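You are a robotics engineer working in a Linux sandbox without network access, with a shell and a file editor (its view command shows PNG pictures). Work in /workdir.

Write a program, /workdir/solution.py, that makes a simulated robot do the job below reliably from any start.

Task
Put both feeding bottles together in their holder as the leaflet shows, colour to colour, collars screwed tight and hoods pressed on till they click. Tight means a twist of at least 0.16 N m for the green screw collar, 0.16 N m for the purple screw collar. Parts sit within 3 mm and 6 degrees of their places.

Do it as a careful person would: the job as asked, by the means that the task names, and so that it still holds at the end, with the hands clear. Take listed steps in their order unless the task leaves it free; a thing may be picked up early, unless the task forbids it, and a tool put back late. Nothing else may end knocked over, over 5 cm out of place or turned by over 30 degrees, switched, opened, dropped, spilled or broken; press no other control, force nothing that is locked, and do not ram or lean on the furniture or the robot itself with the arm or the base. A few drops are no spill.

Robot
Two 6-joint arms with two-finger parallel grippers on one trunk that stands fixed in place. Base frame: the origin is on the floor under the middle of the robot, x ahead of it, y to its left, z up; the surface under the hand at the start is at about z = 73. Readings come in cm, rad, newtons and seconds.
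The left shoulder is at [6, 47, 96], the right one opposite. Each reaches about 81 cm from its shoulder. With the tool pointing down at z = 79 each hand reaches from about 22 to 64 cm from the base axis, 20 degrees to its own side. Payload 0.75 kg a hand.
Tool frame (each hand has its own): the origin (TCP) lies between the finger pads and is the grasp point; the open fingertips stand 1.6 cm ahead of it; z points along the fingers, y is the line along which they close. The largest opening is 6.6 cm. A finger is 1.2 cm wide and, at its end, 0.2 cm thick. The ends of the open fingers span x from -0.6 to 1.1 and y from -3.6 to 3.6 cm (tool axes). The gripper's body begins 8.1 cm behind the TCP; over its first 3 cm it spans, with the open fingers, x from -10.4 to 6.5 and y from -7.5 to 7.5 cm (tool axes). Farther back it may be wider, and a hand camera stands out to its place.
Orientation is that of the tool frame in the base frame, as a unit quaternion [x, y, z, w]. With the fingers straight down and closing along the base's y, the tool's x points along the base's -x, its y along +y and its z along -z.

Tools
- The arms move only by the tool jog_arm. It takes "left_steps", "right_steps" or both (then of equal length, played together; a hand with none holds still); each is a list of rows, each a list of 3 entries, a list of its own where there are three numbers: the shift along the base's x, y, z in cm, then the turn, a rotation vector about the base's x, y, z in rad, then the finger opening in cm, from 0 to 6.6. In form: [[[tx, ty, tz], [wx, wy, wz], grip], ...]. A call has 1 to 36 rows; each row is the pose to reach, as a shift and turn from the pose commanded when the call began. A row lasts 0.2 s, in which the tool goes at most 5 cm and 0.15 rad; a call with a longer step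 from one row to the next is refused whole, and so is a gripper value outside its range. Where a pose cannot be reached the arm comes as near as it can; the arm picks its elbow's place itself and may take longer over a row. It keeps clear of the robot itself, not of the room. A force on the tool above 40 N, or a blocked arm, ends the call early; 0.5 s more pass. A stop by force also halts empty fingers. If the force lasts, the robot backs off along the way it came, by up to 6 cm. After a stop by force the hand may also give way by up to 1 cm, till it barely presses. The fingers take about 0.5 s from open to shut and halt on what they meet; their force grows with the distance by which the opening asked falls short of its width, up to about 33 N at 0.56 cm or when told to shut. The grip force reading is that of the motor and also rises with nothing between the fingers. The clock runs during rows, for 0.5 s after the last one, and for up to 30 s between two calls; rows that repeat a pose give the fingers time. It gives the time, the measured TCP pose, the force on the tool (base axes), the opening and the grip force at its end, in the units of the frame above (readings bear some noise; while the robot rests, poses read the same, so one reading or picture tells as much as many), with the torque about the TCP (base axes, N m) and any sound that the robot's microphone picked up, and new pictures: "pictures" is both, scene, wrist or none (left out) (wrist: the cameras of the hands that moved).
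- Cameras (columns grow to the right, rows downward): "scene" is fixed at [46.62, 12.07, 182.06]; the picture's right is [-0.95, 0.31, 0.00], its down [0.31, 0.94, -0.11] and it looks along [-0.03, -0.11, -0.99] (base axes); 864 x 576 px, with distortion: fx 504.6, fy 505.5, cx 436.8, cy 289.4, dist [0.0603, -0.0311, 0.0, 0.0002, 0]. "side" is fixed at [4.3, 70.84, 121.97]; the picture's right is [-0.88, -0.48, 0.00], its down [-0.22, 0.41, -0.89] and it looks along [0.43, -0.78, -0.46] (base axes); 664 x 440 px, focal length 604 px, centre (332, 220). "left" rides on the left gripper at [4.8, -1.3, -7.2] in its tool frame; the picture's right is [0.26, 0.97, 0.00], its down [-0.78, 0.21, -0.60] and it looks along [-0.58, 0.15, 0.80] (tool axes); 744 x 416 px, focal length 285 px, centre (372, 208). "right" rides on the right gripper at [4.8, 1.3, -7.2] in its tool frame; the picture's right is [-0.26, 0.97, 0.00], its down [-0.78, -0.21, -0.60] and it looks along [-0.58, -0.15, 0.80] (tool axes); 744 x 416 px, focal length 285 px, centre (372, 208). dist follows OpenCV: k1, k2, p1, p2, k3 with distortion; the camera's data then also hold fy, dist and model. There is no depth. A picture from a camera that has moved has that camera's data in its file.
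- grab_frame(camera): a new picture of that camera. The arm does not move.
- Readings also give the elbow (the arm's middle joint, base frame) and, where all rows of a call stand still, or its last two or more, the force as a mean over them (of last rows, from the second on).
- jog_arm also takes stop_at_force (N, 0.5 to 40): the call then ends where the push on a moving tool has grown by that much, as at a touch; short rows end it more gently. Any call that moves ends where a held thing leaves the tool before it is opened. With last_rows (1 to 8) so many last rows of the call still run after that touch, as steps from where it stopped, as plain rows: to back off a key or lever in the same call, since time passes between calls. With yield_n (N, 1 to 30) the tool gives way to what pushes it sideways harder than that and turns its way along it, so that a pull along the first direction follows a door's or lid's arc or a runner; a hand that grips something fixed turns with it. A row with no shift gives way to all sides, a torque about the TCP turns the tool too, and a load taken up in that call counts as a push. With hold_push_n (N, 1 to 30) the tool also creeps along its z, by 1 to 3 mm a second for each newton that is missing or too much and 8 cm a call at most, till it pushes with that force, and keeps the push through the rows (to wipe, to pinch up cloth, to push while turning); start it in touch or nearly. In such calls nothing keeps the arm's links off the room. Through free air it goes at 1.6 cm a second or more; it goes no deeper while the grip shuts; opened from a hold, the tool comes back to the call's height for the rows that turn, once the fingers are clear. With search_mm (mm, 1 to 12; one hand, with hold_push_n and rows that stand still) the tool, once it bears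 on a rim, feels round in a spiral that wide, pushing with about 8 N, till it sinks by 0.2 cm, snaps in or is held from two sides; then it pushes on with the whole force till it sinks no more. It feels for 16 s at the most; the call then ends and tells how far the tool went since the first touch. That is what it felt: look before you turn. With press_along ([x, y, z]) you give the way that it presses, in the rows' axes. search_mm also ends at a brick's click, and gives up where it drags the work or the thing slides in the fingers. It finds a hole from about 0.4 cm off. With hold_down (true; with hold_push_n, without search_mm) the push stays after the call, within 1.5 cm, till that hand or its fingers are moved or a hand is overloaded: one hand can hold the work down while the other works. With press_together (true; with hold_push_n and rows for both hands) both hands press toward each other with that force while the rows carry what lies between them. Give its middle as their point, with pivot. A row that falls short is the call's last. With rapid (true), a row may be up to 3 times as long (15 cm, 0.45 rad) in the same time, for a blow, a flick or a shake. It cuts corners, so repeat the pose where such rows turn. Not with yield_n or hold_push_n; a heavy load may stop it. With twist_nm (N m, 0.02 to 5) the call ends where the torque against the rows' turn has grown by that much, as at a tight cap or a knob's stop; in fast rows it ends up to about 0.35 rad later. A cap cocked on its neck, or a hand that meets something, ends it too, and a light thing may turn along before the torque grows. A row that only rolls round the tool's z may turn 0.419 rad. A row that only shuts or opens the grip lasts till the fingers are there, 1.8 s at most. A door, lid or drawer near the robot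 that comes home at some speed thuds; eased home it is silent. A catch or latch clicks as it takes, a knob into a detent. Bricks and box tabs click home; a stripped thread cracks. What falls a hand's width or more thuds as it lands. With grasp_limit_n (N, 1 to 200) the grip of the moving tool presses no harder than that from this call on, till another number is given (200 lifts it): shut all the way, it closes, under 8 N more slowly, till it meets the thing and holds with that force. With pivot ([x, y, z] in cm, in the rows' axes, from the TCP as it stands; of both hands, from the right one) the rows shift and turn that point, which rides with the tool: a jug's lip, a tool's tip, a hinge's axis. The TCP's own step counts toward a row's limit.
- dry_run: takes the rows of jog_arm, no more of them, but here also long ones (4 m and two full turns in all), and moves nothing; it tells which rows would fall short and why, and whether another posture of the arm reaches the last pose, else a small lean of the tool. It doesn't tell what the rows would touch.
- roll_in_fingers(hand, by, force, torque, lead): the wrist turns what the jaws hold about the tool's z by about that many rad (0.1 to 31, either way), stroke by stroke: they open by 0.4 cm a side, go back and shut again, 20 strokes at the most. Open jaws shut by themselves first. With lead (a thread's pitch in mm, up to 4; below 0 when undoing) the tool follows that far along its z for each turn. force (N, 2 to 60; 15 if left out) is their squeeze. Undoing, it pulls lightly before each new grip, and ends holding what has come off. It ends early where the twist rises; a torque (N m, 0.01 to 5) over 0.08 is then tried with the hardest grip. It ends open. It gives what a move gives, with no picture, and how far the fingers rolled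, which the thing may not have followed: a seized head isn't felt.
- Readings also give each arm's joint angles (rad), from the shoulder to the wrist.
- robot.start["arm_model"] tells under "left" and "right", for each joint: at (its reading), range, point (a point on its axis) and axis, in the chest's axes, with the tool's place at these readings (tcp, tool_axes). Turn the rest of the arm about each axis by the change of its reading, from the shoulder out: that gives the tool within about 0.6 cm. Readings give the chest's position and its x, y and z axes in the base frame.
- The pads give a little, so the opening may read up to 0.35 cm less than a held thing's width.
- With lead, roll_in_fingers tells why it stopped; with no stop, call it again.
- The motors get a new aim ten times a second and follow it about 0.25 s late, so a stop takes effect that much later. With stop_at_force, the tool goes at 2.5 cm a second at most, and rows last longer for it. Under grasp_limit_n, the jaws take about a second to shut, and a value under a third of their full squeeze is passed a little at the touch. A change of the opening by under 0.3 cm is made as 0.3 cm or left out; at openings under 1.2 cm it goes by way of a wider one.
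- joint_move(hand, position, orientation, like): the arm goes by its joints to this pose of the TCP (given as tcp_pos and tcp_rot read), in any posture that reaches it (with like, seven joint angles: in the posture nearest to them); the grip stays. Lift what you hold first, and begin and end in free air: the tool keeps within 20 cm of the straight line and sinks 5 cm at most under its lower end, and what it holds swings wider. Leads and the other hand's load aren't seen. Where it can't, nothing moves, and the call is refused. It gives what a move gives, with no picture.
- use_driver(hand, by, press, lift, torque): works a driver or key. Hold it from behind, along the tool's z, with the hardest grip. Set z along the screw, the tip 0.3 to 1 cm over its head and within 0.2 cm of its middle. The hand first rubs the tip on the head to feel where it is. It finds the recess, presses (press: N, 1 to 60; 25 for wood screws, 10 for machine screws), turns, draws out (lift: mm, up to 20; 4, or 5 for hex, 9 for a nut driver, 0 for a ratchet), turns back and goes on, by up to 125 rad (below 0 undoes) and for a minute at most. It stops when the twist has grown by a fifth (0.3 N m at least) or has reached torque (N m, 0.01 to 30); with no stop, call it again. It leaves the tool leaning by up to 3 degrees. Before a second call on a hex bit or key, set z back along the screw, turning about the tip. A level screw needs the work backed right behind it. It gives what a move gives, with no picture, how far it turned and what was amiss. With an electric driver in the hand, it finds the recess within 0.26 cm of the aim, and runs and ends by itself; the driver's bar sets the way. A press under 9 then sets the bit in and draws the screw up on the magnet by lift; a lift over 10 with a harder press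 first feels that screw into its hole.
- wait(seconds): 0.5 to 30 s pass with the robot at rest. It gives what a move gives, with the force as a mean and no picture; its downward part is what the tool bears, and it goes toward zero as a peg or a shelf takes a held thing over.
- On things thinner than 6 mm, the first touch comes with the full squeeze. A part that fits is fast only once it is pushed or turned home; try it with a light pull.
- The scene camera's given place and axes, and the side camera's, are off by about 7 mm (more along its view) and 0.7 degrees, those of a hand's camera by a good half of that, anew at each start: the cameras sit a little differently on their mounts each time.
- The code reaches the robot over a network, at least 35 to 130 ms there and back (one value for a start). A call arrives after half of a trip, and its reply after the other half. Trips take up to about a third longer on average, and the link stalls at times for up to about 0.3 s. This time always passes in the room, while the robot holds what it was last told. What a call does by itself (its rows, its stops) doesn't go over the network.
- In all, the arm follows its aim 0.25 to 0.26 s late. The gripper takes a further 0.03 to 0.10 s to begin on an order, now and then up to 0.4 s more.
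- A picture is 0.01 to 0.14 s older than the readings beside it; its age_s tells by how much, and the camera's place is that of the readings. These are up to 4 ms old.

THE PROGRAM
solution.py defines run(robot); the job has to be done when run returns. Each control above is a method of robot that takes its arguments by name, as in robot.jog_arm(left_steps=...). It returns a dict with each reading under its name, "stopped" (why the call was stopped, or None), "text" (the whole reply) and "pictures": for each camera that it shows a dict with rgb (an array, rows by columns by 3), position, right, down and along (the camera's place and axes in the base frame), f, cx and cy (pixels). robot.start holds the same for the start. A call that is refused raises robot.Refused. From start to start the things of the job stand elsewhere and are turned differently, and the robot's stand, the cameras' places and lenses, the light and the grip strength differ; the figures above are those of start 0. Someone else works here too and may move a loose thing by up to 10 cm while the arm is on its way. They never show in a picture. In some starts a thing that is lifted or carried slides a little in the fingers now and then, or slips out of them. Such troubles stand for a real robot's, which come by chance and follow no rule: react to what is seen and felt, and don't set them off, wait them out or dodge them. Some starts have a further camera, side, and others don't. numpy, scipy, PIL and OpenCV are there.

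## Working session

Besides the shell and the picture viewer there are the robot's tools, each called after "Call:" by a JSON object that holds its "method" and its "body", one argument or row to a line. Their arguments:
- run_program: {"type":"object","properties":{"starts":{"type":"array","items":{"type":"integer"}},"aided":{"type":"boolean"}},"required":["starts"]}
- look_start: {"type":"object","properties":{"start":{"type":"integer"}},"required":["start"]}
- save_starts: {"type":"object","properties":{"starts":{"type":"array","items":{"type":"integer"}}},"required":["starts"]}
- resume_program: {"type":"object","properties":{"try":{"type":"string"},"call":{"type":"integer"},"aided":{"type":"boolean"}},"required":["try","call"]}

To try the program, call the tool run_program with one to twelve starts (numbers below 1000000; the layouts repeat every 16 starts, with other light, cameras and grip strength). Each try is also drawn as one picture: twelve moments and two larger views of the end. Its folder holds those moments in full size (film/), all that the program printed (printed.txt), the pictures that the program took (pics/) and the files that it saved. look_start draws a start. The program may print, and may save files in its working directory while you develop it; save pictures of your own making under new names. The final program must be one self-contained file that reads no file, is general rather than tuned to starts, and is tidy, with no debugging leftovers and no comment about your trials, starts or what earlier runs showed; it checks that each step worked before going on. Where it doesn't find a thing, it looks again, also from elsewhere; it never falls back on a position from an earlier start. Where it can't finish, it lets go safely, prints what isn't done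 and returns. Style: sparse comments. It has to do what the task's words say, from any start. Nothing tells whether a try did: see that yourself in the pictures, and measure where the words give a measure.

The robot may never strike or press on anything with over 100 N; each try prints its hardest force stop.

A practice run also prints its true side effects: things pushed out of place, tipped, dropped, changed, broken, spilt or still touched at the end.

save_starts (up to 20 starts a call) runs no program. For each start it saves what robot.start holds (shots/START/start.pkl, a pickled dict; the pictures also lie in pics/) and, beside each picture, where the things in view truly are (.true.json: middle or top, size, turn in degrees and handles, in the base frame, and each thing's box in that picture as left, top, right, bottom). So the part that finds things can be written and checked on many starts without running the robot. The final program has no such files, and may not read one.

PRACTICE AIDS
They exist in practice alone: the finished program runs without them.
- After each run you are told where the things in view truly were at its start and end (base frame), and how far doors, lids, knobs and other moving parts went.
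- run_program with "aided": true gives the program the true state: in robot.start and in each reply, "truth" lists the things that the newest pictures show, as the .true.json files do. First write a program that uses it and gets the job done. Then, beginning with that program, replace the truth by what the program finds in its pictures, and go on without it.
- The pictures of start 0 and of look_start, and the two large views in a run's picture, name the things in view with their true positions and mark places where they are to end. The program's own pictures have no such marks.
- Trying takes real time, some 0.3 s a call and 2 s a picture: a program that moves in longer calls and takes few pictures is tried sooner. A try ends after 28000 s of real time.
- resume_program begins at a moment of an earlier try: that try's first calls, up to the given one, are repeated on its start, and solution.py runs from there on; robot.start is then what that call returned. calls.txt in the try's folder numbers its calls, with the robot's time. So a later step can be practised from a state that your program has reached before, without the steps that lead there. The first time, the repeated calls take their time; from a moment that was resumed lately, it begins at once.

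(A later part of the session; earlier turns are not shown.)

```bash
cd /workdir && cat src/4_arm.py src/5_world.py
```

```text
# ---------------------------------------------------------------- arms

UPPER_ARM, FOREARM, HAND = np.array([5.955, 0, 30]), 30.0, 19.97
REACH = 59.5
LOW = np.array([-1.9, -1.3, 0.3, -1.7, 0.35, -2.9])
HIGH = np.array([1.9, 1.15, 2.8, 1.7, 2.1, 2.9])
STIFFNESS = np.array([200, 200, 200, 150, 150, 20.0])
ARM_DOUBT = np.array([.015, .01, .01, .04, .04, .04, .4, .4, .5, .007, .007, .007, .4, .3, .5, .005, .005, .005])


class Arm:
    """One arm. Its unknowns are six joint offsets, the pose of its foot and that of its camera."""

    def __init__(self, robot, name):
        self.robot, self.name = robot, name
        self.side = 1 if name == 'left' else -1
        self.shoulder = np.array([6, 47 * self.side, 96.0])
        self.signs = np.array([-1, 1, 1, -1, 1, -1]) if name == 'left' else np.ones(6)
        self.errors = np.zeros(18)
        self.home = np.array([0, -0.65, 2.2, 0, 1.5, 0])
        self.opening, self.synced, self.heard = 6.6, False, ''
        self.held = self.grip = self.grasp = self.view = None
        # Friction acts as play: command minus reading = centre + direction * half width.
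        self.play = np.array([[0, 4], [-12, 12], [0, 10], [0, 5], [0, 4], [0, 4]]) * 1e-3
        self.play_doubt = np.array([np.diag([1e-4, (0.4 * w) ** 2]) for w in self.play[:, 1]])
        self.read(robot.start)
        self.command, self.anchor = self.q, self.q
        self.mount = inverse(self.forward(self.q)) @ camera_pose(robot.start['pictures'][name])

    def read(self, reply):
        self.q = np.delete(reply[self.name + '_joint angles'], 2) * self.signs
        self.refine(pose(Rotation.from_quat(reply[self.name + '_tcp_rot']).as_matrix(), reply[self.name + '_tcp_pos']), 1e-3)
        self.width = reply[self.name + '_width']
        self.force = np.array(reply[self.name + '_force'])
        self.moment = np.array(reply[self.name + '_moment'])
        self.heard += ' '.join(line for line in reply['text'].splitlines() if line.startswith('heard'))

    def refine(self, T, angle_noise):
        """Poses are read more finely than joint angles."""
        noise = np.repeat([0.01, angle_noise], 3)
        J, miss = self.jacobian(self.q) / noise[:, None], difference(T, self.forward(self.q)) / noise
        self.q = self.q + np.linalg.solve(J.T @ J + np.eye(6) / 0.001 ** 2, J.T @ miss)

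    def frames(self, q):
        R = [turn(2, q[..., 0])]
        for j, axis in enumerate((1, 1, 2, 1, 2), 1):
            R.append(R[-1] @ turn(axis, q[..., j]))
        elbow = self.shoulder + R[1] @ UPPER_ARM
        return R, elbow, elbow + FOREARM * R[2][..., 2]

    def forward(self, q):
        R, _, wrist = self.frames(q)
        return pose(R[5], wrist + HAND * R[5][..., 2])

    def jacobian(self, q):
        R, elbow, wrist = self.frames(q)
        axes = np.array([r[:, k] for r, k in zip(R, (2, 1, 1, 2, 1, 2))])
        pivots = np.array([self.shoulder, self.shoulder, elbow, wrist, wrist, wrist])
        return np.c_[np.cross(axes, wrist + HAND * R[5][:, 2] - pivots), axes].T

    def foot(self, errors):
        return shift(self.shoulder) @ from_twist(errors[..., 6:12]) @ shift(-self.shoulder)

    def tool(self, q=None, errors=None):
        errors = self.errors if errors is None else errors
        return self.foot(errors) @ self.forward((self.q if q is None else q) + errors[..., :6])

    def camera(self, q, errors):
        return self.tool(q, errors) @ self.mount @ from_twist(errors[..., 12:])

    def solve(self, T):
        """Joint readings that put the tool at T, and the room left to the limits (below 0: out of reach)."""
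        T = inverse(self.foot(self.errors)) @ T
        R = T[..., :3, :3]
        wrist = T[..., :3, 3] - HAND * R[..., 2] - self.shoulder
        upper, crook = norm(UPPER_ARM), np.arctan2(UPPER_ARM[0], UPPER_ARM[2])
        d = np.clip(norm(wrist), 5, upper + FOREARM - 0.1)
        swing = np.arctan2(wrist[..., 1], wrist[..., 0])
        rise = np.arctan2(norm(wrist[..., :2]), wrist[..., 2]) - crook
        rise = rise - np.arccos((upper ** 2 + d ** 2 - FOREARM ** 2) / (2 * upper * d))
        bend = np.pi + crook - np.arccos((upper ** 2 + FOREARM ** 2 - d ** 2) / (2 * upper * FOREARM))
        M = np.swapaxes(turn(2, swing) @ turn(1, rise + bend), -1, -2) @ R
        q = np.stack([swing, rise, bend, np.arctan2(M[..., 1, 2], M[..., 0, 2]), np.arccos(np.clip(M[..., 2, 2], -1, 1)),
                      np.arctan2(M[..., 2, 1], -M[..., 2, 0])], -1) - self.errors[:6]
        return q, np.minimum(np.minimum(q - LOW, HIGH - q).min(-1), (REACH - norm(wrist)) / 10)

    def bearing(self, point):
        return np.arctan2(point[..., 1] - self.shoulder[1], point[..., 0] - self.shoulder[0])

    def downward(self, point, roll=0.0, lean=0.0):
        return turn(2, self.bearing(point)) @ turn(1, -np.asarray(lean)) @ turn(2, roll) @ turn(1, np.pi)

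    def sync(self):
        """Rows count from the commanded pose, which a stop leaves unknown; a joint move sets it anew."""
        T = self.forward(self.q)
        try:
            reply = self.robot.joint_move(hand=self.name, position=T[:3, 3].tolist(),
                                          orientation=Rotation.from_matrix(T[:3, :3]).as_quat().tolist(),
                                          like=np.insert(self.q * self.signs, 2, 0).tolist())
        except self.robot.Refused:
            return
        self.command, self.synced = self.q.copy(), not reply['stopped']
        self.play_doubt[:, 0, 0] += self.play[:, 1] ** 2
        self.read(reply)

    def send(self, commands, **options):
        path = [self.command]
        for command in commands:
            stride = to_twist(inverse(self.forward(path[-1])) @ self.forward(command))
            count = int(max(norm(stride[:3]) / 4.5, max(norm(stride[3:]), abs(command - path[-1])[5]) / 0.135)) + 1
            path += list(np.linspace(path[-1], command, count + 1)[1:])
        for first in range(1, len(path), 36):
            steps = difference(self.forward(np.array(path[first:first + 36])), self.forward(self.command))
            for before, step in zip(steps, steps[1:]):
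                if norm(step[3:] - before[3:]) > np.pi:
                    step[3:] -= 2 * np.pi * unit(step[3:])
            rows = [[step[:3].tolist(), step[3:].tolist(), self.opening] for step in steps]
            reply = self.robot.jog_arm(**{self.name + '_steps': rows}, **options)
            self.read(reply)
            self.command = path[first:first + 36][-1]
            if reply['stopped']:
                self.command, self.synced = self.q + self.play[:, 0], 'now the measured one' in reply['stopped']
                self.play_doubt[:, 0, 0] += self.play[:, 1] ** 2
                raise Trouble(f"the {self.name} arm stopped: {reply['stopped']}")

    def drive(self, path, free=True):
        """Follow joint readings, leading each joint by its play; in free air the play is learnt."""
        q, start, command, way, commands = self.q, self.q, self.command, np.zeros(6), []
        for target in path:
            moves = abs(target - q) > 0.0012
            way = np.where(moves, np.sign(target - q), way)
            command = np.where(moves, target + self.play[:, 0] + way * self.play[:, 1], command)
            q = np.where(moves, target, q)
            commands.append(command)
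        self.send(commands + commands[-1:])
        self.play_doubt[:, 0, 0] += 0.0005 ** 2 + (0.01 * norm((q - start)[1:5])) ** 2
        for j in np.flatnonzero(way * free):
            h, P = np.array([1, way[j]]), self.play_doubt[j]
            gain = P @ h / (h @ P @ h + 0.002 ** 2)
            self.play[j] += gain * (self.command[j] - self.q[j] - h @ self.play[j])
            self.play_doubt[j] -= np.outer(gain, h @ P)

    def follow(self, corners, speed=3.5):
        """Run through joint postures with a soft start and end."""
        corners = np.array(corners)
        strides = to_twist(inverse(self.forward(corners[:-1])) @ self.forward(corners[1:]))
        effort = np.maximum(norm(strides[:, :3]) / speed, norm(strides[:, 3:]) / 0.11)
        effort = np.r_[0, np.cumsum(np.maximum(effort, abs(np.diff(corners, axis=0)).max(1) / 0.2) + 1e-6)]
        t = np.linspace(0, 1, int(effort[-1] * 1.2) + 2)[1:]
        t = (t - 0.5 * np.sin(2 * np.pi * t) / (2 * np.pi)) * effort[-1]
        self.drive(np.stack([np.interp(t, effort, column) for column in corners.T], 1))

    def line(self, T, count):
        start, t = self.tool(), np.arange(1, count + 1)[:, None] / count
        R = rot(t * rotvec(T[:3, :3] @ start[:3, :3].T)) @ start[:3, :3]
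        path, room = self.solve(pose(R, start[:3, 3] + t * (T[:3, 3] - start[:3, 3])))
        if room[-1] < -0.08 or abs(np.diff(np.r_[[self.q], path], axis=0)).max() > 1:
            raise Trouble(f'the {self.name} arm cannot reach')
        return path

    def move(self, T, speed=1.2, free=True):
        away = to_twist(inverse(self.tool()) @ T)
        self.drive(self.line(T, int(max(norm(away[:3]) / speed, norm(away[3:]) / 0.06)) + 1), free)

    def settle(self, T, point=np.zeros(3), tolerance=0.06):
        """Bring a point that rides with the tool to its place, stirring as few joints as will do."""
        weights = np.array([1, 1, 0.3, 4, 4, 1.5])
        subsets = (np.arange(1, 64)[:, None] >> np.arange(6) & 1).astype(bool)
        for _ in range(8):
            now, J = self.tool(), self.jacobian(self.q + self.errors[:6])
            miss = np.r_[(apply(T, point) - apply(now, point))[0], rotvec(T[:3, :3] @ now[:3, :3].T)]
            if norm(miss[:2]) < tolerance and abs(miss[2]) < 0.15 and norm(miss[3:]) < 0.02:
                return
            J[:3] += np.cross(J[3:].T, now[:3, :3] @ point).T
            A = (J * weights[:, None]) * subsets[:, None]
            steps = np.linalg.solve(A.transpose(0, 2, 1) @ A + 0.5 * np.eye(6), (miss * weights @ A)[..., None])
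            cost = (((A @ steps)[..., 0] - miss * weights) ** 2).sum(1) + (A ** 2).sum((1, 2)) * 0.0015 ** 2
            cost += 1e3 * (subsets & (abs(steps[..., 0]) < 0.0013)).any(1)
            if cost.min() > 1e3:
                return
            self.drive([self.q + steps[cost.argmin(), :, 0]])

    def press(self, force):
        """Change the downward push to about this force, without pushing sideways."""
        change = np.clip(force - self.force[2], -25, 10)
        self.send([self.command - self.jacobian(self.q + self.errors[:6])[2] * change / 100 / STIFFNESS] * 2)

    def roll(self, angle, pivot, **options):
        """Turn about a line along the fingers, keeping up the present push."""
        turns = pose(turn(2, np.linspace(0, angle, int(abs(angle) / 0.134) + 2)))
        path = np.unwrap(self.solve(self.tool() @ shift(pivot) @ turns @ shift(-pivot))[0], axis=0)
        self.send(self.command + path[1:] - path[0], **options)

    def reload(self, heavy):
        """A load that is taken up or set down shifts the play."""
        self.play_doubt[1:5, 0, 0] += (0.01 if heavy else 0.001) ** 2

    def jaws(self, opening, force=200):
        self.opening = opening
        self.send([self.command] * 4, grasp_limit_n=force)



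# ---------------------------------------------------------------- the world

SETS = ('green', 'purple')
ORDER = ('bottle', 'vent', 'teat', 'collar', 'hood')
PLAIN_FIRST = ('holder', 'board', 'leaflet', 'bottle', 'vent', 'collar', 'hood', 'teat')
SCENE_DOUBT = [0.6, 0.6, 1.2, 0.012, 0.012, 0.012]
SHAKE = [0.025, 0.025, 0.025, 0.001, 0.001, 0.001]
NUDGE = np.array([0.3, 0.3, 0, 0, 0, 0])
EPS = 1e-5


def motion(poses, point):
    """The twists about a point that lead from the first pose to each of the slightly changed others."""
    D = poses[1:] @ inverse(poses[0])
    return np.c_[apply(D, point)[:, 0] - point, rotvec(D[:, :3, :3])].T / EPS


def nudged(x):
    return x + EPS * np.eye(len(x) + 1, len(x), -1)


class World:
    """What is known of arms, cameras and things, with one covariance over all their errors."""

    def __init__(self, robot):
        self.robot, self.balances = robot, {}
        self.arms = [Arm(robot, 'left'), Arm(robot, 'right')]
        self.leaflet = Thing('leaflet', 'white', [Piece(SHAPES['card'], 'white', CARD),
                                                  Piece(SHAPES['prop'], None, shift(9.65 * X))])
        self.holder = Thing('holder', 'white', [Piece(SHAPES['plate'], 'white', pose())] +
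                            [Piece(SHAPES['ring'], colour, shift(place)) for colour, place in RINGS.items()])
        self.boards = [Thing('board', 'bamboo') for _ in SETS]
        self.parts = {(kind, colour): Thing(kind, {'vent': 'blue', 'teat': 'amber'}.get(kind, colour))
                      for kind in ORDER for colour in SETS}
        self.things = [self.leaflet, self.holder, *self.boards, *self.parts.values()]
        self.arms[0].slot, self.arms[1].slot, self.scene_slot, self.shake_slot = (
            slice(0, 18), slice(18, 36), slice(36, 42), slice(42, 48))
        for i, thing in enumerate(self.things):
            thing.slot = slice(48 + 6 * i, 54 + 6 * i)
        self.P = np.diag(np.r_[ARM_DOUBT, ARM_DOUBT, SCENE_DOUBT, np.zeros(6 + 6 * len(self.things))] ** 2)
        self.scene_errors, self.shake = np.zeros(6), np.zeros(6)
        self.table, self.mounted, self.bands = np.zeros(PLAN.shape[:2]), [], 0

    def known(self, *but):
        return [thing for thing in self.things if thing.T is not None and thing not in but]

    def forget(self, slot, doubt):
        self.P[slot], self.P[:, slot] = 0, 0
        self.P[slot, slot] = np.diag(np.square(doubt))

    def loosen(self, thing, doubt):
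        self.P[thing.slot, thing.slot] += np.diag(np.square(doubt))

    def update(self, G, weight, pull):
        PG = self.P @ G.T
        K = PG @ np.linalg.inv(np.eye(len(G)) + weight @ G @ PG)
        self.P -= K @ weight @ PG.T
        self.P = (self.P + self.P.T) / 2
        x = K @ pull
        for arm in self.arms:
            arm.errors = arm.errors + x[arm.slot]
        self.scene_errors, self.shake = self.scene_errors + x[self.scene_slot], self.shake + x[self.shake_slot]
        for thing in self.known():
            thing.T = thing.moved(thing.T, x[thing.slot])

    def carry(self, arm):
        """Move the held thing along with the tool."""
        if arm.held:
            errors, thing = nudged(arm.errors), arm.held
            D = arm.tool(arm.q, errors) @ inverse(arm.tool(arm.anchor, errors))
            thing.T, F = D[0] @ thing.T, np.eye(len(self.P))
            F[thing.slot, thing.slot] = np.kron(np.eye(2), D[0, :3, :3])
            F[thing.slot, arm.slot] = motion(D, thing.centre())
            self.P = F @ self.P @ F.T
        arm.anchor = arm.q

    def let_slide(self, arm):
        """Allow for the held thing's sliding down or outward, and its pivoting between the pads."""
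        slot, (_, across, along) = arm.held.slot, arm.tool()[:3, :3].T
        ways = np.array([np.r_[0.4 * Z, 0 * Z], np.r_[0.4 * along, 0 * Z], np.r_[0 * Z, 0.03 * across]])
        self.P[slot, slot] += ways.T @ ways
        self.loosen(arm.held, [0.03, 0.03, 0, 0.003, 0.003, 0.003])
        if arm.held.kind == 'teat':
            arm.held.squash(across, min(arm.width / (1.135 * arm.grip.width), 1))

    def picture(self, arm=None):
        name = arm.name if arm else 'scene'
        return self.open(self.robot.grab_frame(camera=name)['pictures'][name], arm)

    def open(self, picture, arm):
        view = View(picture, self.balances.setdefault(arm, []), not (arm and arm.held))
        view.arm, view.given, self.shake = arm, view.T, np.zeros(6)
        self.forget(self.shake_slot, SHAKE)
        if arm:
            arm.refine(view.given @ inverse(arm.mount), 2e-4)
            self.carry(arm)
            arm.view = view
            if arm.held:
                self.let_slide(arm)
        self.aim(view)
        return view

    def aim(self, view):
        shake = from_twist(nudged(self.shake))
        if view.arm:
            view.slot, poses = view.arm.slot, view.arm.camera(view.arm.q, nudged(view.arm.errors))
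        else:
            view.slot, poses = self.scene_slot, view.given @ from_twist(nudged(self.scene_errors))
        view.T, view.changes = poses[0] @ shake[0], ((view.slot, poses), (self.shake_slot, poses[0] @ shake))

    def link(self, view, thing):
        """How the errors move a thing against the camera, and the noise of a fit that no picture averages out."""
        G, ray = np.zeros((6, len(self.P))), thing.centre() - view.T[:3, 3]
        G[:, thing.slot] = np.eye(6)
        for slot, poses in view.changes:
            G[:, slot] = -motion(poses, thing.centre())
        pixel, size = 1 / view.scale(thing.centre()), thing.size
        noise = np.zeros((6, 6))
        noise[:3, :3] = (0.01 + 0.25 * pixel) ** 2 * np.eye(3) + np.outer(ray, ray) * ((0.012 + 0.25 * pixel) / size) ** 2
        noise[3:, 3:] = ((0.025 + 0.5 * pixel) / size) ** 2 * np.eye(3)
        return G, noise

    def measure(self, view, thing, mark, slack=np.zeros(6)):
        """Fit a thing where it is expected and learn from it; slack allows for its having moved."""
        G, noise = self.link(view, thing)
        doubt = G @ self.P @ G.T + noise + np.diag(np.square(slack))
        fit = view.fit(thing, thing.T, doubt, self.known(thing))
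        if fit is None or fit.share < (0.12 if thing is self.holder else 0.25):
            return None
        if fit.score < mark or fit.twist @ np.linalg.solve(doubt, fit.twist) > 18:
            return False
        self.loosen(thing, slack)
        self.learn(view, thing, fit.weight, fit.pull)
        return True

    def learn(self, view, thing, weight, pull):
        G, noise = self.link(view, thing)
        damp = np.linalg.inv(np.eye(6) + weight @ noise)
        self.update(G, damp @ weight, damp @ pull)
        self.aim(view)

    def observe(self, view, but=()):
        """Learn from all that the picture shows, the plainest things first. Returns what became of each."""
        order = sorted(self.known(*but), key=lambda thing: PLAIN_FIRST.index(thing.kind))
        seen = dict.fromkeys(order, False)
        for mark in (0.65, 0.5, 0.33):
            if mark > 0.4 or any(seen.values()):
                seen.update({thing: self.measure(view, thing, mark) for thing in order if seen[thing] is False})
        return seen

    def map_table(self, view):
        """Add the wood that lies well below a camera to the map of the table."""
        below = unit(view.T[:3, 3] - PLAN - TABLE * Z)[..., 2] > 0.6
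        wood = np.uint8(below & (view.from_above(view.maps['wood'], TABLE) > 0.5))
        wood = cv2.morphologyEx(wood, cv2.MORPH_OPEN, np.ones((13, 13))) | np.uint8(self.table > 0)
        contours = cv2.findContours(wood, cv2.RETR_EXTERNAL, cv2.CHAIN_APPROX_SIMPLE)[0]
        contour = np.concatenate([c for c in contours if cv2.contourArea(c) >= 0.2 * max(map(cv2.contourArea, contours))])
        top = np.pad(cv2.fillConvexPoly(np.zeros_like(wood), cv2.convexHull(contour), 1)[1:-1, 1:-1], 1)
        self.table = cv2.distanceTransform(top, cv2.DIST_L2, 5) * CELL

    def inland(self, points):
        """How far points lie within the table's edge."""
        cells = np.clip((points - PLAN[0, 0])[..., :2] / CELL, 0, np.array(self.table.shape) - 1).astype(int)
        return self.table[cells[..., 0], cells[..., 1]]

    def ground(self, point):
        on_board = [board.distance(np.r_[point[:2], TABLE + 0.3][None]) < 0 for board in self.boards if board.T is not None]
        return TABLE + 0.8 * np.any(on_board)

    def seeds(self, view, thing):
        free = 1 - view.covered([other for other in self.known(thing) if other.kind != 'board' or thing.kind == 'board'])
        colours, height, radius = SEEDS[thing.kind]
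        eye = view.T[:3, 3]
        on_table = self.inland(eye + (PLAN - eye) * (eye[2] - TABLE) / max(eye[2] - TABLE - height, 1)) > 0
        plans = [view.from_above(view.maps[colour or thing.colour] * free, TABLE + height) * on_table for colour in colours]
        near, wide = ([cv2.GaussianBlur(plan, (0, 0), k * radius / CELL) for plan in plans] for k in (1, 2))
        density = np.min(np.subtract(near, wide), 0)
        density *= np.min([norm(PLAN[..., :2] - arm.shoulder[:2]) for arm in self.arms], 0) < (80 if thing.kind in RESTS else 110)
        peaks = np.argwhere((density == cv2.dilate(density, np.ones((9, 9)))) & (density > max(0.2 * density.max(), 0.02)))
        return [PLAN[i, j] for i, j in sorted(peaks, key=lambda peak: -density[tuple(peak)])[:5]]

    def candidates(self, view, thing, within=None):
        """Fits of a thing all over the picture, in each way that it can rest."""
        doubt, others = LOOSE.get(thing.kind, LOOSE['part']), self.known(thing)
        yaws = {'leaflet': range(-40, 41, 20), 'board': range(0, 180, 20)}.get(thing.kind, range(0, 360, 24))
        for seed in self.seeds(view, thing):
            if within and norm((seed - thing.centre())[:2]) > within:
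                continue
            ground = self.ground(seed) if thing.kind in RESTS else TABLE
            poses = [thing.resting(seed, np.radians(tilt), np.radians(yaw), ground) for tilt in RESTS.get(thing.kind, [0])
                     for yaw in (yaws if tilt % 180 or thing.kind not in RESTS else [0])]
            spread = np.eye(2) * (0.8 * doubt[0] * view.scale(thing.centre(poses[0]))) ** 2
            contrast = [view.slide(view.outline(thing, T, []), spread)[1] for T in poses]
            for k in {0, len(poses) - 1, *np.argsort(contrast)[-3:]}:
                fit = view.fit(thing, poses[k], np.diag(doubt ** 2), others)
                if fit:
                    yield from (fit, view.fit(thing, fit.T, np.diag((doubt / 3) ** 2), others))
                if fit and k == 0 and thing.kind in ('teat', 'collar', 'hood'):
                    yield from (view.fit(thing, T, np.diag((doubt / 2) ** 2), others) for T in self.leaning(thing, fit.T))

    def leaning(self, thing, T):
        """The pose in which a part at about T would lean on a board's edge, if there is one."""
        ways = turn(2, AROUND[::4]) @ X
        downhill = -sum(self.ground(thing.centre(T) + thing.size * way) * way for way in ways)
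        return [thing.resting(thing.centre(T), 0.3, np.arctan2(downhill[1], downhill[0]), TABLE)] if norm(downhill) > 1 else []

    def possible(self, thing, T):
        """Whether a pose is over the table and not where another loose part lies."""
        rivals = [other for other in self.known(thing, *self.mounted) if other.kind in RESTS and thing.kind in RESTS]
        return (self.inland(T[:3, 3]) > (5 if thing is self.leaflet else -(thing.kind in RESTS))
                and all(norm(other.centre() - thing.centre(T)) > 3 for other in rivals))

    def adopt(self, view, thing, fits, mark):
        """Take the best of some fits as the thing's new pose, if it beats the mark."""
        fits = [fit for fit in fits if fit and fit.share > 0.3 and fit.score > 0.3 and self.possible(thing, fit.T)]
        merits = [view.merit(thing, fit) for fit in fits]
        if not fits or max(merits) < mark:
            return False
        fit = fits[np.argmax(merits)]
        before, thing.T = thing.T, fit.T
        self.forget(thing.slot, LOOSE.get(thing.kind, LOOSE['part']) * [3, 3, 1, 1, 1, 1])
        self.learn(view, thing, fit.weight, fit.pull - fit.weight @ fit.twist)
        for bottle in self.mounted if thing is self.holder else []:
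            bottle.T = thing.T @ inverse(before) @ bottle.T
            self.loosen(bottle, NUDGE)
        return True

    def search(self, view, thing):
        return self.adopt(view, thing, self.candidates(view, thing), 0.25)

    def inspect(self, view, thing, roam=True):
        """Make sure of one thing, which may have moved or been misjudged. Returns whether it was seen."""
        if thing in self.mounted:
            return self.measure(view, thing, 0.3) or self.measure(view, thing, 0.33, NUDGE)
        G, noise = self.link(view, thing)
        others, doubt = self.known(thing), LOOSE.get(thing.kind, LOOSE['part']) / 2
        near = view.fit(thing, thing.T, G @ self.P @ G.T + noise, others)
        mark = max(view.merit(thing, near) + 0.15, 0.35) if near else 0.35
        changes, held = np.zeros((1, 6)), any(thing is arm.held for arm in self.arms)
        if thing.kind in RESTS and mark < 0.85:
            changes = np.r_[changes, 0.3 * np.eye(6)[3:5], -0.3 * np.eye(6)[3:5]]
        if held and mark < 0.6:
            changes = np.r_[changes, np.outer(np.arange(-4, 0, 0.7), np.eye(6)[2])]
        fits = [view.fit(thing, thing.moved(thing.T, change), np.diag(doubt ** 2), others) for change in changes]
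        if roam and not held and (not near or near.score < 0.55 or tilt_of(thing.T) > 0.5):
            fits += self.candidates(view, thing, within=15)
        return (self.adopt(view, thing, fits, mark) or self.measure(view, thing, 0.33)
                or self.measure(view, thing, 0.33, doubt / 2))

    def check_bands(self, view):
        """The bottles' colours hardly show from above: swap the two where views from the side say so."""
        bottles = [self.parts['bottle', colour] for colour in SETS]
        self.bands += sum(view.marks(bottle, bottle.T) for bottle in bottles if bottle.T is not None)
        if self.bands < -0.8:
            self.bands, bottles[0].T, bottles[1].T = -self.bands, bottles[1].T, bottles[0].T
            for bottle in bottles:
                self.forget(bottle.slot, LOOSE['part'])

    def level(self, thing, height):
        """Learn from a thing's standing flat at a known height."""
        G = np.zeros((3, len(self.P)))
        G[:, thing.slot] = np.eye(6)[2:5]
        weight = np.diag(1 / np.square([0.04, 0.004, 0.004]))
        self.update(G, weight, weight @ np.r_[height - thing.T[2, 3], np.cross(thing.T[:3, 2], Z)[:2]])

    def add_pegs(self, view):
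        """Each board has a peg in one corner. Count one wherever the corner is not seen to be bare."""
        parts = self.known(*self.boards)
        doubtful = np.maximum(view.covered(parts), cv2.dilate(ramp(view.light, 0.6, 0.4), np.ones((3, 3))))
        for board in set(self.boards) & set(self.known()):
            board.pieces = board.pieces[:1]
            for corner in np.stack(grid([-6, 6], [-6, 6], [3.8]), 1):
                top = apply(board.T, corner)
                taken = any(part.distance(top - 2 * Z) < 0 for part in parts if part.kind != 'vent')
                if view.sample(doubtful, view.project(top)[None]) > 0.5 and not taken:
                    board.pieces.append(Piece(SHAPES['peg'], None, shift(corner * [1, 1, 0])))
```

```bash
cd /workdir && cat src/6_plan.py
```

```text
# ---------------------------------------------------------------- planning

# A grip: height of the fingertips on the part, width there, opening before it, force, range of lean, cost.
Grip = namedtuple('Grip', 'tip width opening force least most cost')
GRIPS = {
    'holder': [Grip(1.6, 4.65, 6.6, 200, 0, 20, 0)],
    'bottle': [Grip(6.3, 4.8, 6.6, 200, 0, 60, 0), Grip(4.6, 4.8, 6.6, 200, 30, 180, 0.3)],
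    'vent': [Grip(7.8, 1.1, 4.8, 20, 0, 60, 0), Grip(7.8, 1.1, 2.4, 20, 0, 85, 2), Grip(4.0, 0.75, 2.0, 20, 55, 125, 5)],
    'teat': [Grip(0.55, 2.55, 5.0, 2, 0, 90, 0), Grip(0.55, 2.55, 3.6, 2, 0, 90, 2), Grip(1.0, 2.5, 4.0, 2, 90, 110, 2),
             Grip(2.4, 1.05, 2.2, 2, 0, 180, 8)],
    'collar': [Grip(0.35, 4.85, 6.6, 200, 0, 180, 0), Grip(0.75, 4.85, 5.8, 200, 0, 180, 2)],
    'hood': [Grip(0.4, 4.8, 6.6, 200, 0, 180, 0), Grip(0.7, 4.8, 5.8, 200, 0, 180, 2)],
}
# A seat: height of the part's foot over its base, of the narrow passage over the seat, and of free air.
Seat = namedtuple('Seat', 'height rim clear')
SEATS = {'bottle': Seat(1.1, 2.25, 4.5), 'vent': Seat(3.6, 0.7, 9), 'teat': Seat(11.1, 1.4, 3.5),
         'collar': Seat(10.05, 1.3, 6.8), 'hood': Seat(11.8, 0.6, 5.2), None: Seat(0, 0, 3)}
PAD = np.array([0.3, 0, 0.85])
BACK = 7.0
SPINS = pose(turn(2, np.radians(np.arange(0, 360, 15))))
LEANS = np.array([*range(-175, -45, 10), *range(-45, 45, 5), *range(45, 180, 10)])
RAISES = np.array([[0, 0, 0, 0, 0, 0], [0, -0.1, 0, 0, 0.05, 0], [0, -0.22, 0, 0, 0.15, 0], [0, -0.45, 0.2, 0, 0.2, 0],
                   [0, -0.75, 0.45, 0, 0.2, 0]])

Plan = namedtuple('Plan', 'cost arm grip grasp goal')


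def hand_points(opening):
    z, across, outer, side = grid([1.6, 0.5, -1, -3, -5.5], [-1, 1], [0, 1], [-1, 1])
    fingers = np.c_[0.3 + across * (0.55 + 0.24 * (1.6 - z)), side * (opening / 2 + outer * (0.25 + 0.4 * (1.6 - z))), z]
    boxes = [(np.linspace(-10.4, 6.5, 6), np.linspace(-7.5, 7.5, 5), [-8.1]), ([3.3, 6.3], [-2.8, 0, 2.8], [-6.5]),
             ([-13.5, 7], np.linspace(-7.5, 7.5, 4), [-11.5, -17])]
    return np.concatenate([fingers] + [np.stack(grid(*box), 1) for box in boxes])


def spins(kind):
    return SPINS if kind in RESTS else SPINS[:1]


@cache
def grasps(kind):
    """The ways to hold a thing: tool poses in its frame, in each turn about its axis, with grips and costs."""
    ways = []
    for grip in GRIPS[kind]:
        leans = np.radians(LEANS[(abs(LEANS) >= grip.least) & (abs(LEANS) <= grip.most)])
        twists = ([0], [0]) if kind in RESTS else ([-np.pi / 2, np.pi / 2], np.linspace(-0.2, 0.2, 7))
        for lean, roll, cant in zip(*grid(leans, *twists)):
            height = grip.tip + max(0.75 * np.cos(lean) + 0.7 * abs(np.sin(lean)), 0.7)
            R = turn(2, roll) @ turn(1, np.pi + lean) @ turn(0, cant)
            ways.append((lift(height) @ pose(R) @ shift(-PAD), grip, grip.cost + 3 * lean ** 2 + 80 * cant ** 2))
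    poses, grips, costs = zip(*ways)
    return spins(kind) @ np.array(poses)[:, None], grips, np.array(costs)


class Planner(World):
    """Chooses grasps, places and paths that are in reach and clear of everything known."""

    def clearance(self, points, but, floor=1):
        """The least gap of each set of points. Height over the table and boards counts floor times."""
        gaps = np.minimum(floor * (points[..., 2] - TABLE - 0.1), SHAPES['stand'].distance(points))
        for thing in self.known(*but):
            for shape, _, offset in thing.pieces:
                at = thing.T @ offset
                near = norm(points - at[:3, 3]) < shape.radius + shape.high + 4
                local = apply(inverse(at), points[near])
                over = floor * (local[:, 2] - 0.9) if shape is SHAPES['board'] else -np.inf
                gaps[near] = np.minimum(gaps[near], np.maximum(shape.distance(local), over))
        return gaps.min(-1)

    def rate(self, arm, tools, opening, rise, but):
        """The cost of working at each tool pose, which is left backwards and upwards."""
        stations = np.array([tools @ shift(-BACK * Z), tools @ shift(-BACK / 2 * Z), tools, lift(rise) @ tools])
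        q, room = arm.solve(stations)
        room, cost = room.min(0), np.full(tools.shape[:-2], np.inf)
        fine = room > 0.02
        if fine.any():
            gap = self.clearance(apply(stations[:, fine], hand_points(opening)), but, floor=8).min(0)
            q = q[0, fine]
            cost[fine] = (np.where(gap > 0.25, 2 * np.maximum(2 - gap, 0) ** 2, np.inf) + 0.05 / room[fine]
                          + 0.4 * q[:, 3] ** 2 + 0.03 * q[:, 5] ** 2 + 0.2 * np.minimum(norm(q - arm.q), 1.5))
        return cost

    def options(self, thing, T, base=None):
        """The cost of holding a thing that is at T, on a base or on the table, for each arm, grasp and turn."""
        poses, grips, _ = grasps(thing.kind)
        openings, rise = np.array([grip.opening for grip in grips]), SEATS[base and thing.kind].clear
        costs = np.empty((2, *poses.shape[:2]))
        for opening in set(openings):
            rows = openings == opening
            costs[:, rows] = [self.rate(arm, T @ poses[rows], opening, rise, [thing, base]) for arm in self.arms]
        return costs

    def join(self, thing, start, end, goal):
        poses, grips, costs = grasps(thing.kind)
        total = costs + start.min(2) + end.min(2)
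        arm, way = np.unravel_index(total.argmin(), total.shape)
        return Plan(total.min(), self.arms[arm], grips[way], poses[way, start[arm, way].argmin()], goal)

    def plan(self, thing, goals, base=None):
        """The best way to the first of some goals that can be reached; for a part, else to a rest on the way."""
        start, plans = self.options(thing, thing.T, base if base and base.distance(thing.centre()[None]) < 2 else None), []
        if not np.isfinite(start.min()):
            return None
        for goal in goals:
            end = self.options(thing, goal, base)
            direct = self.join(thing, start, end, goal)
            if np.isfinite(direct.cost):
                return direct
        for rest in self.rests(thing) if base else []:
            between = self.options(thing, rest)
            first, second = self.join(thing, start, between, rest), self.join(thing, between, end, goal)
            plans.append(first._replace(cost=first.cost + min(second.cost, 100 + 10 * tilt_of(rest))))
            if sum(plan.cost < 100 for plan in plans) > 6:
                break
        return min((plan for plan in plans if np.isfinite(plan.cost)), key=lambda plan: plan.cost, default=None)

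    def exposed(self, points):
        """How much too near points are to the table's edge for a thing that falls there."""
        return np.maximum(16 - self.inland(points), 0)

    def roomy(self, thing, poses, gap):
        """Which of these poses put a thing well on the table and apart from all others."""
        points = apply(poses, thing.skin())
        points[..., 2] = TABLE + 0.5
        return (self.inland(points).min(-1) > 4) & (self.clearance(points, [thing], floor=100) > gap)

    def rests(self, thing):
        """Poses at free places on the table: first those near the thing, then those that both arms reach."""
        spots = np.stack(grid(np.arange(30, 66, 2.0), np.arange(-70, 71, 2.0), [0]), 1)
        off = abs(np.array([norm((spots - arm.shoulder)[:, :2]) for arm in self.arms]) - 47)
        cost = 0.15 * norm((spots - thing.centre())[:, :2]) + self.exposed(spots)
        cost[~self.roomy(thing, np.array([thing.resting(spot, 0, 0, TABLE) for spot in spots]), 4)] = np.inf
        for stretch in 4 * [off.min(0)] + 3 * [off.max(0)]:
            spot = spots[(cost + stretch).argmin()]
            cost[norm(spots - spot) < 9] = np.inf
            poses = np.array([thing.resting(spot, np.radians(tilt), yaw, TABLE) for tilt in RESTS[thing.kind][:2]
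                              for yaw in (np.arange(10) * np.pi / 5 if tilt else [0])])
            yield from poses[self.roomy(thing, poses, 2)]

    def nearest(self, point):
        return min(self.arms, key=lambda arm: norm((point - arm.shoulder)[:2]))

    def holder_goals(self):
        """Places for the holder from which each arm reaches its ring, the best first. None where it may stay."""
        dx, dy, yaw = grid(np.arange(-24, 25, 1.5), np.arange(-24, 25, 1.5), np.radians(np.arange(-180, 180, 10)))
        poses = self.holder.moved(self.holder.T, np.c_[dx, dy, np.zeros((len(dx), 3)), yaw])
        rings = apply(poses, np.array(list(RINGS.values())))
        away = np.array([norm((rings - arm.shoulder)[..., :2]) for arm in self.arms])
        own, change = away[[0, 1], :, [0, 1]].T, 0.06 * np.hypot(dx, dy) + 0.5 * abs(yaw)
        cost = (0.03 * np.maximum(own - 55, 0) ** 2 + 3 * np.maximum(away.min(0) - 56, 0)).sum(1) + change
        cost += 1.5 * (change > 0.01) + 0.15 * self.exposed(rings).sum(1)
        best = np.argsort(cost)[:6000]
        best = best[cost[best] < cost[change.argmin()]]
        return poses[best][self.roomy(self.holder, poses[best], 1.5)][:200:10]

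    def route(self, arm, q):
        """Postures that lead to q, raised as far as is needed to keep hand and load clear."""
        self.carry(arm)
        points = hand_points(max(arm.width, arm.opening))
        if arm.held:
            points = np.r_[points, apply(inverse(arm.tool()) @ arm.held.T, arm.held.skin())]
        routes = []
        for first, second in zip(*grid(*[range(len(RAISES))] * 2)):
            corners = [arm.q, np.clip(arm.q + RAISES[first], LOW, HIGH + 0.2) if first else arm.q,
                       np.clip(q + RAISES[second], LOW, HIGH + 0.2), q]
            path = np.concatenate([np.linspace(a, b, 2 + int(abs(b - a)[:5].max() / 0.04 + abs(b - a)[5] / 0.2))
                                   for a, b in zip(corners, corners[1:])])
            swept = apply(arm.tool(path), points)
            gaps, steps = self.clearance(swept, [arm.held]), norm(np.diff(swept, axis=0)).max(1)
            cost = (np.maximum(3.5 - gaps[1:], 0) ** 3 * steps).sum() + 0.3 * steps.sum()
            routes.append((gaps.min() < min(gaps[0], gaps[-1], 1) - 0.3, cost, path))
        blocked, _, path = min(routes, key=lambda route: route[:2])
        if blocked:
            raise Trouble(f'the {arm.name} arm has no free way')
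        return path

    def overlook(self, arm, point, roll, lean=0.0):
        """A posture from which the hand camera sees a place on the table, or None."""
        R = arm.downward(point, roll, np.arange(lean, 1, 0.05))
        tools = pose(R, point - R @ (arm.mount[:3, 3] + [-9, 0, 28]))
        tools[:, 2, 3] = np.maximum(tools[:, 2, 3], 94)
        q, room = arm.solve(tools)
        fine = (room > 0) & (self.clearance(apply(tools, hand_points(6.6)), []) > 4)
        return q[fine.argmax()] if fine.any() else None

    def vantage(self, arm, thing, tool):
        """A posture near a tool pose from which the camera sees a thing aslant, past the fingers and their load."""
        view, load = arm.view, [arm.held] if arm.held else []
        view.T = arm.camera(arm.q, arm.errors)
        offsets = np.stack(grid(np.arange(-9, 10, 3.0), np.arange(-9, 10, 3.0), [0, 2, 5]), 1)
        tools, points = shift(offsets) @ tool, hand_points(arm.width)
        if load:
            points = np.r_[points, apply(inverse(arm.tool()) @ arm.held.T, arm.held.skin())]
        q, room = arm.solve(tools)
        pixels = view.project(apply(arm.tool() @ inverse(tools) @ thing.T, thing.skin()))
        shown = view.inside(pixels) * (1 - view.sample(np.maximum(view.robot, view.covered(load)), pixels))
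        slant = norm(unit((tools @ arm.mount)[:, :3, 3] - thing.centre())[:, :2])
        merit = shown.mean(1) + 0.5 * np.minimum(slant, 0.6) - 0.012 * norm(offsets)
        merit -= 0.02 * len(load) * self.exposed(tools[:, :3, 3])
        merit -= 10 * (room < 0.01) + 5 * np.maximum(1.5 - self.clearance(apply(tools, points), load), 0)
        return q[merit.argmax()]
```

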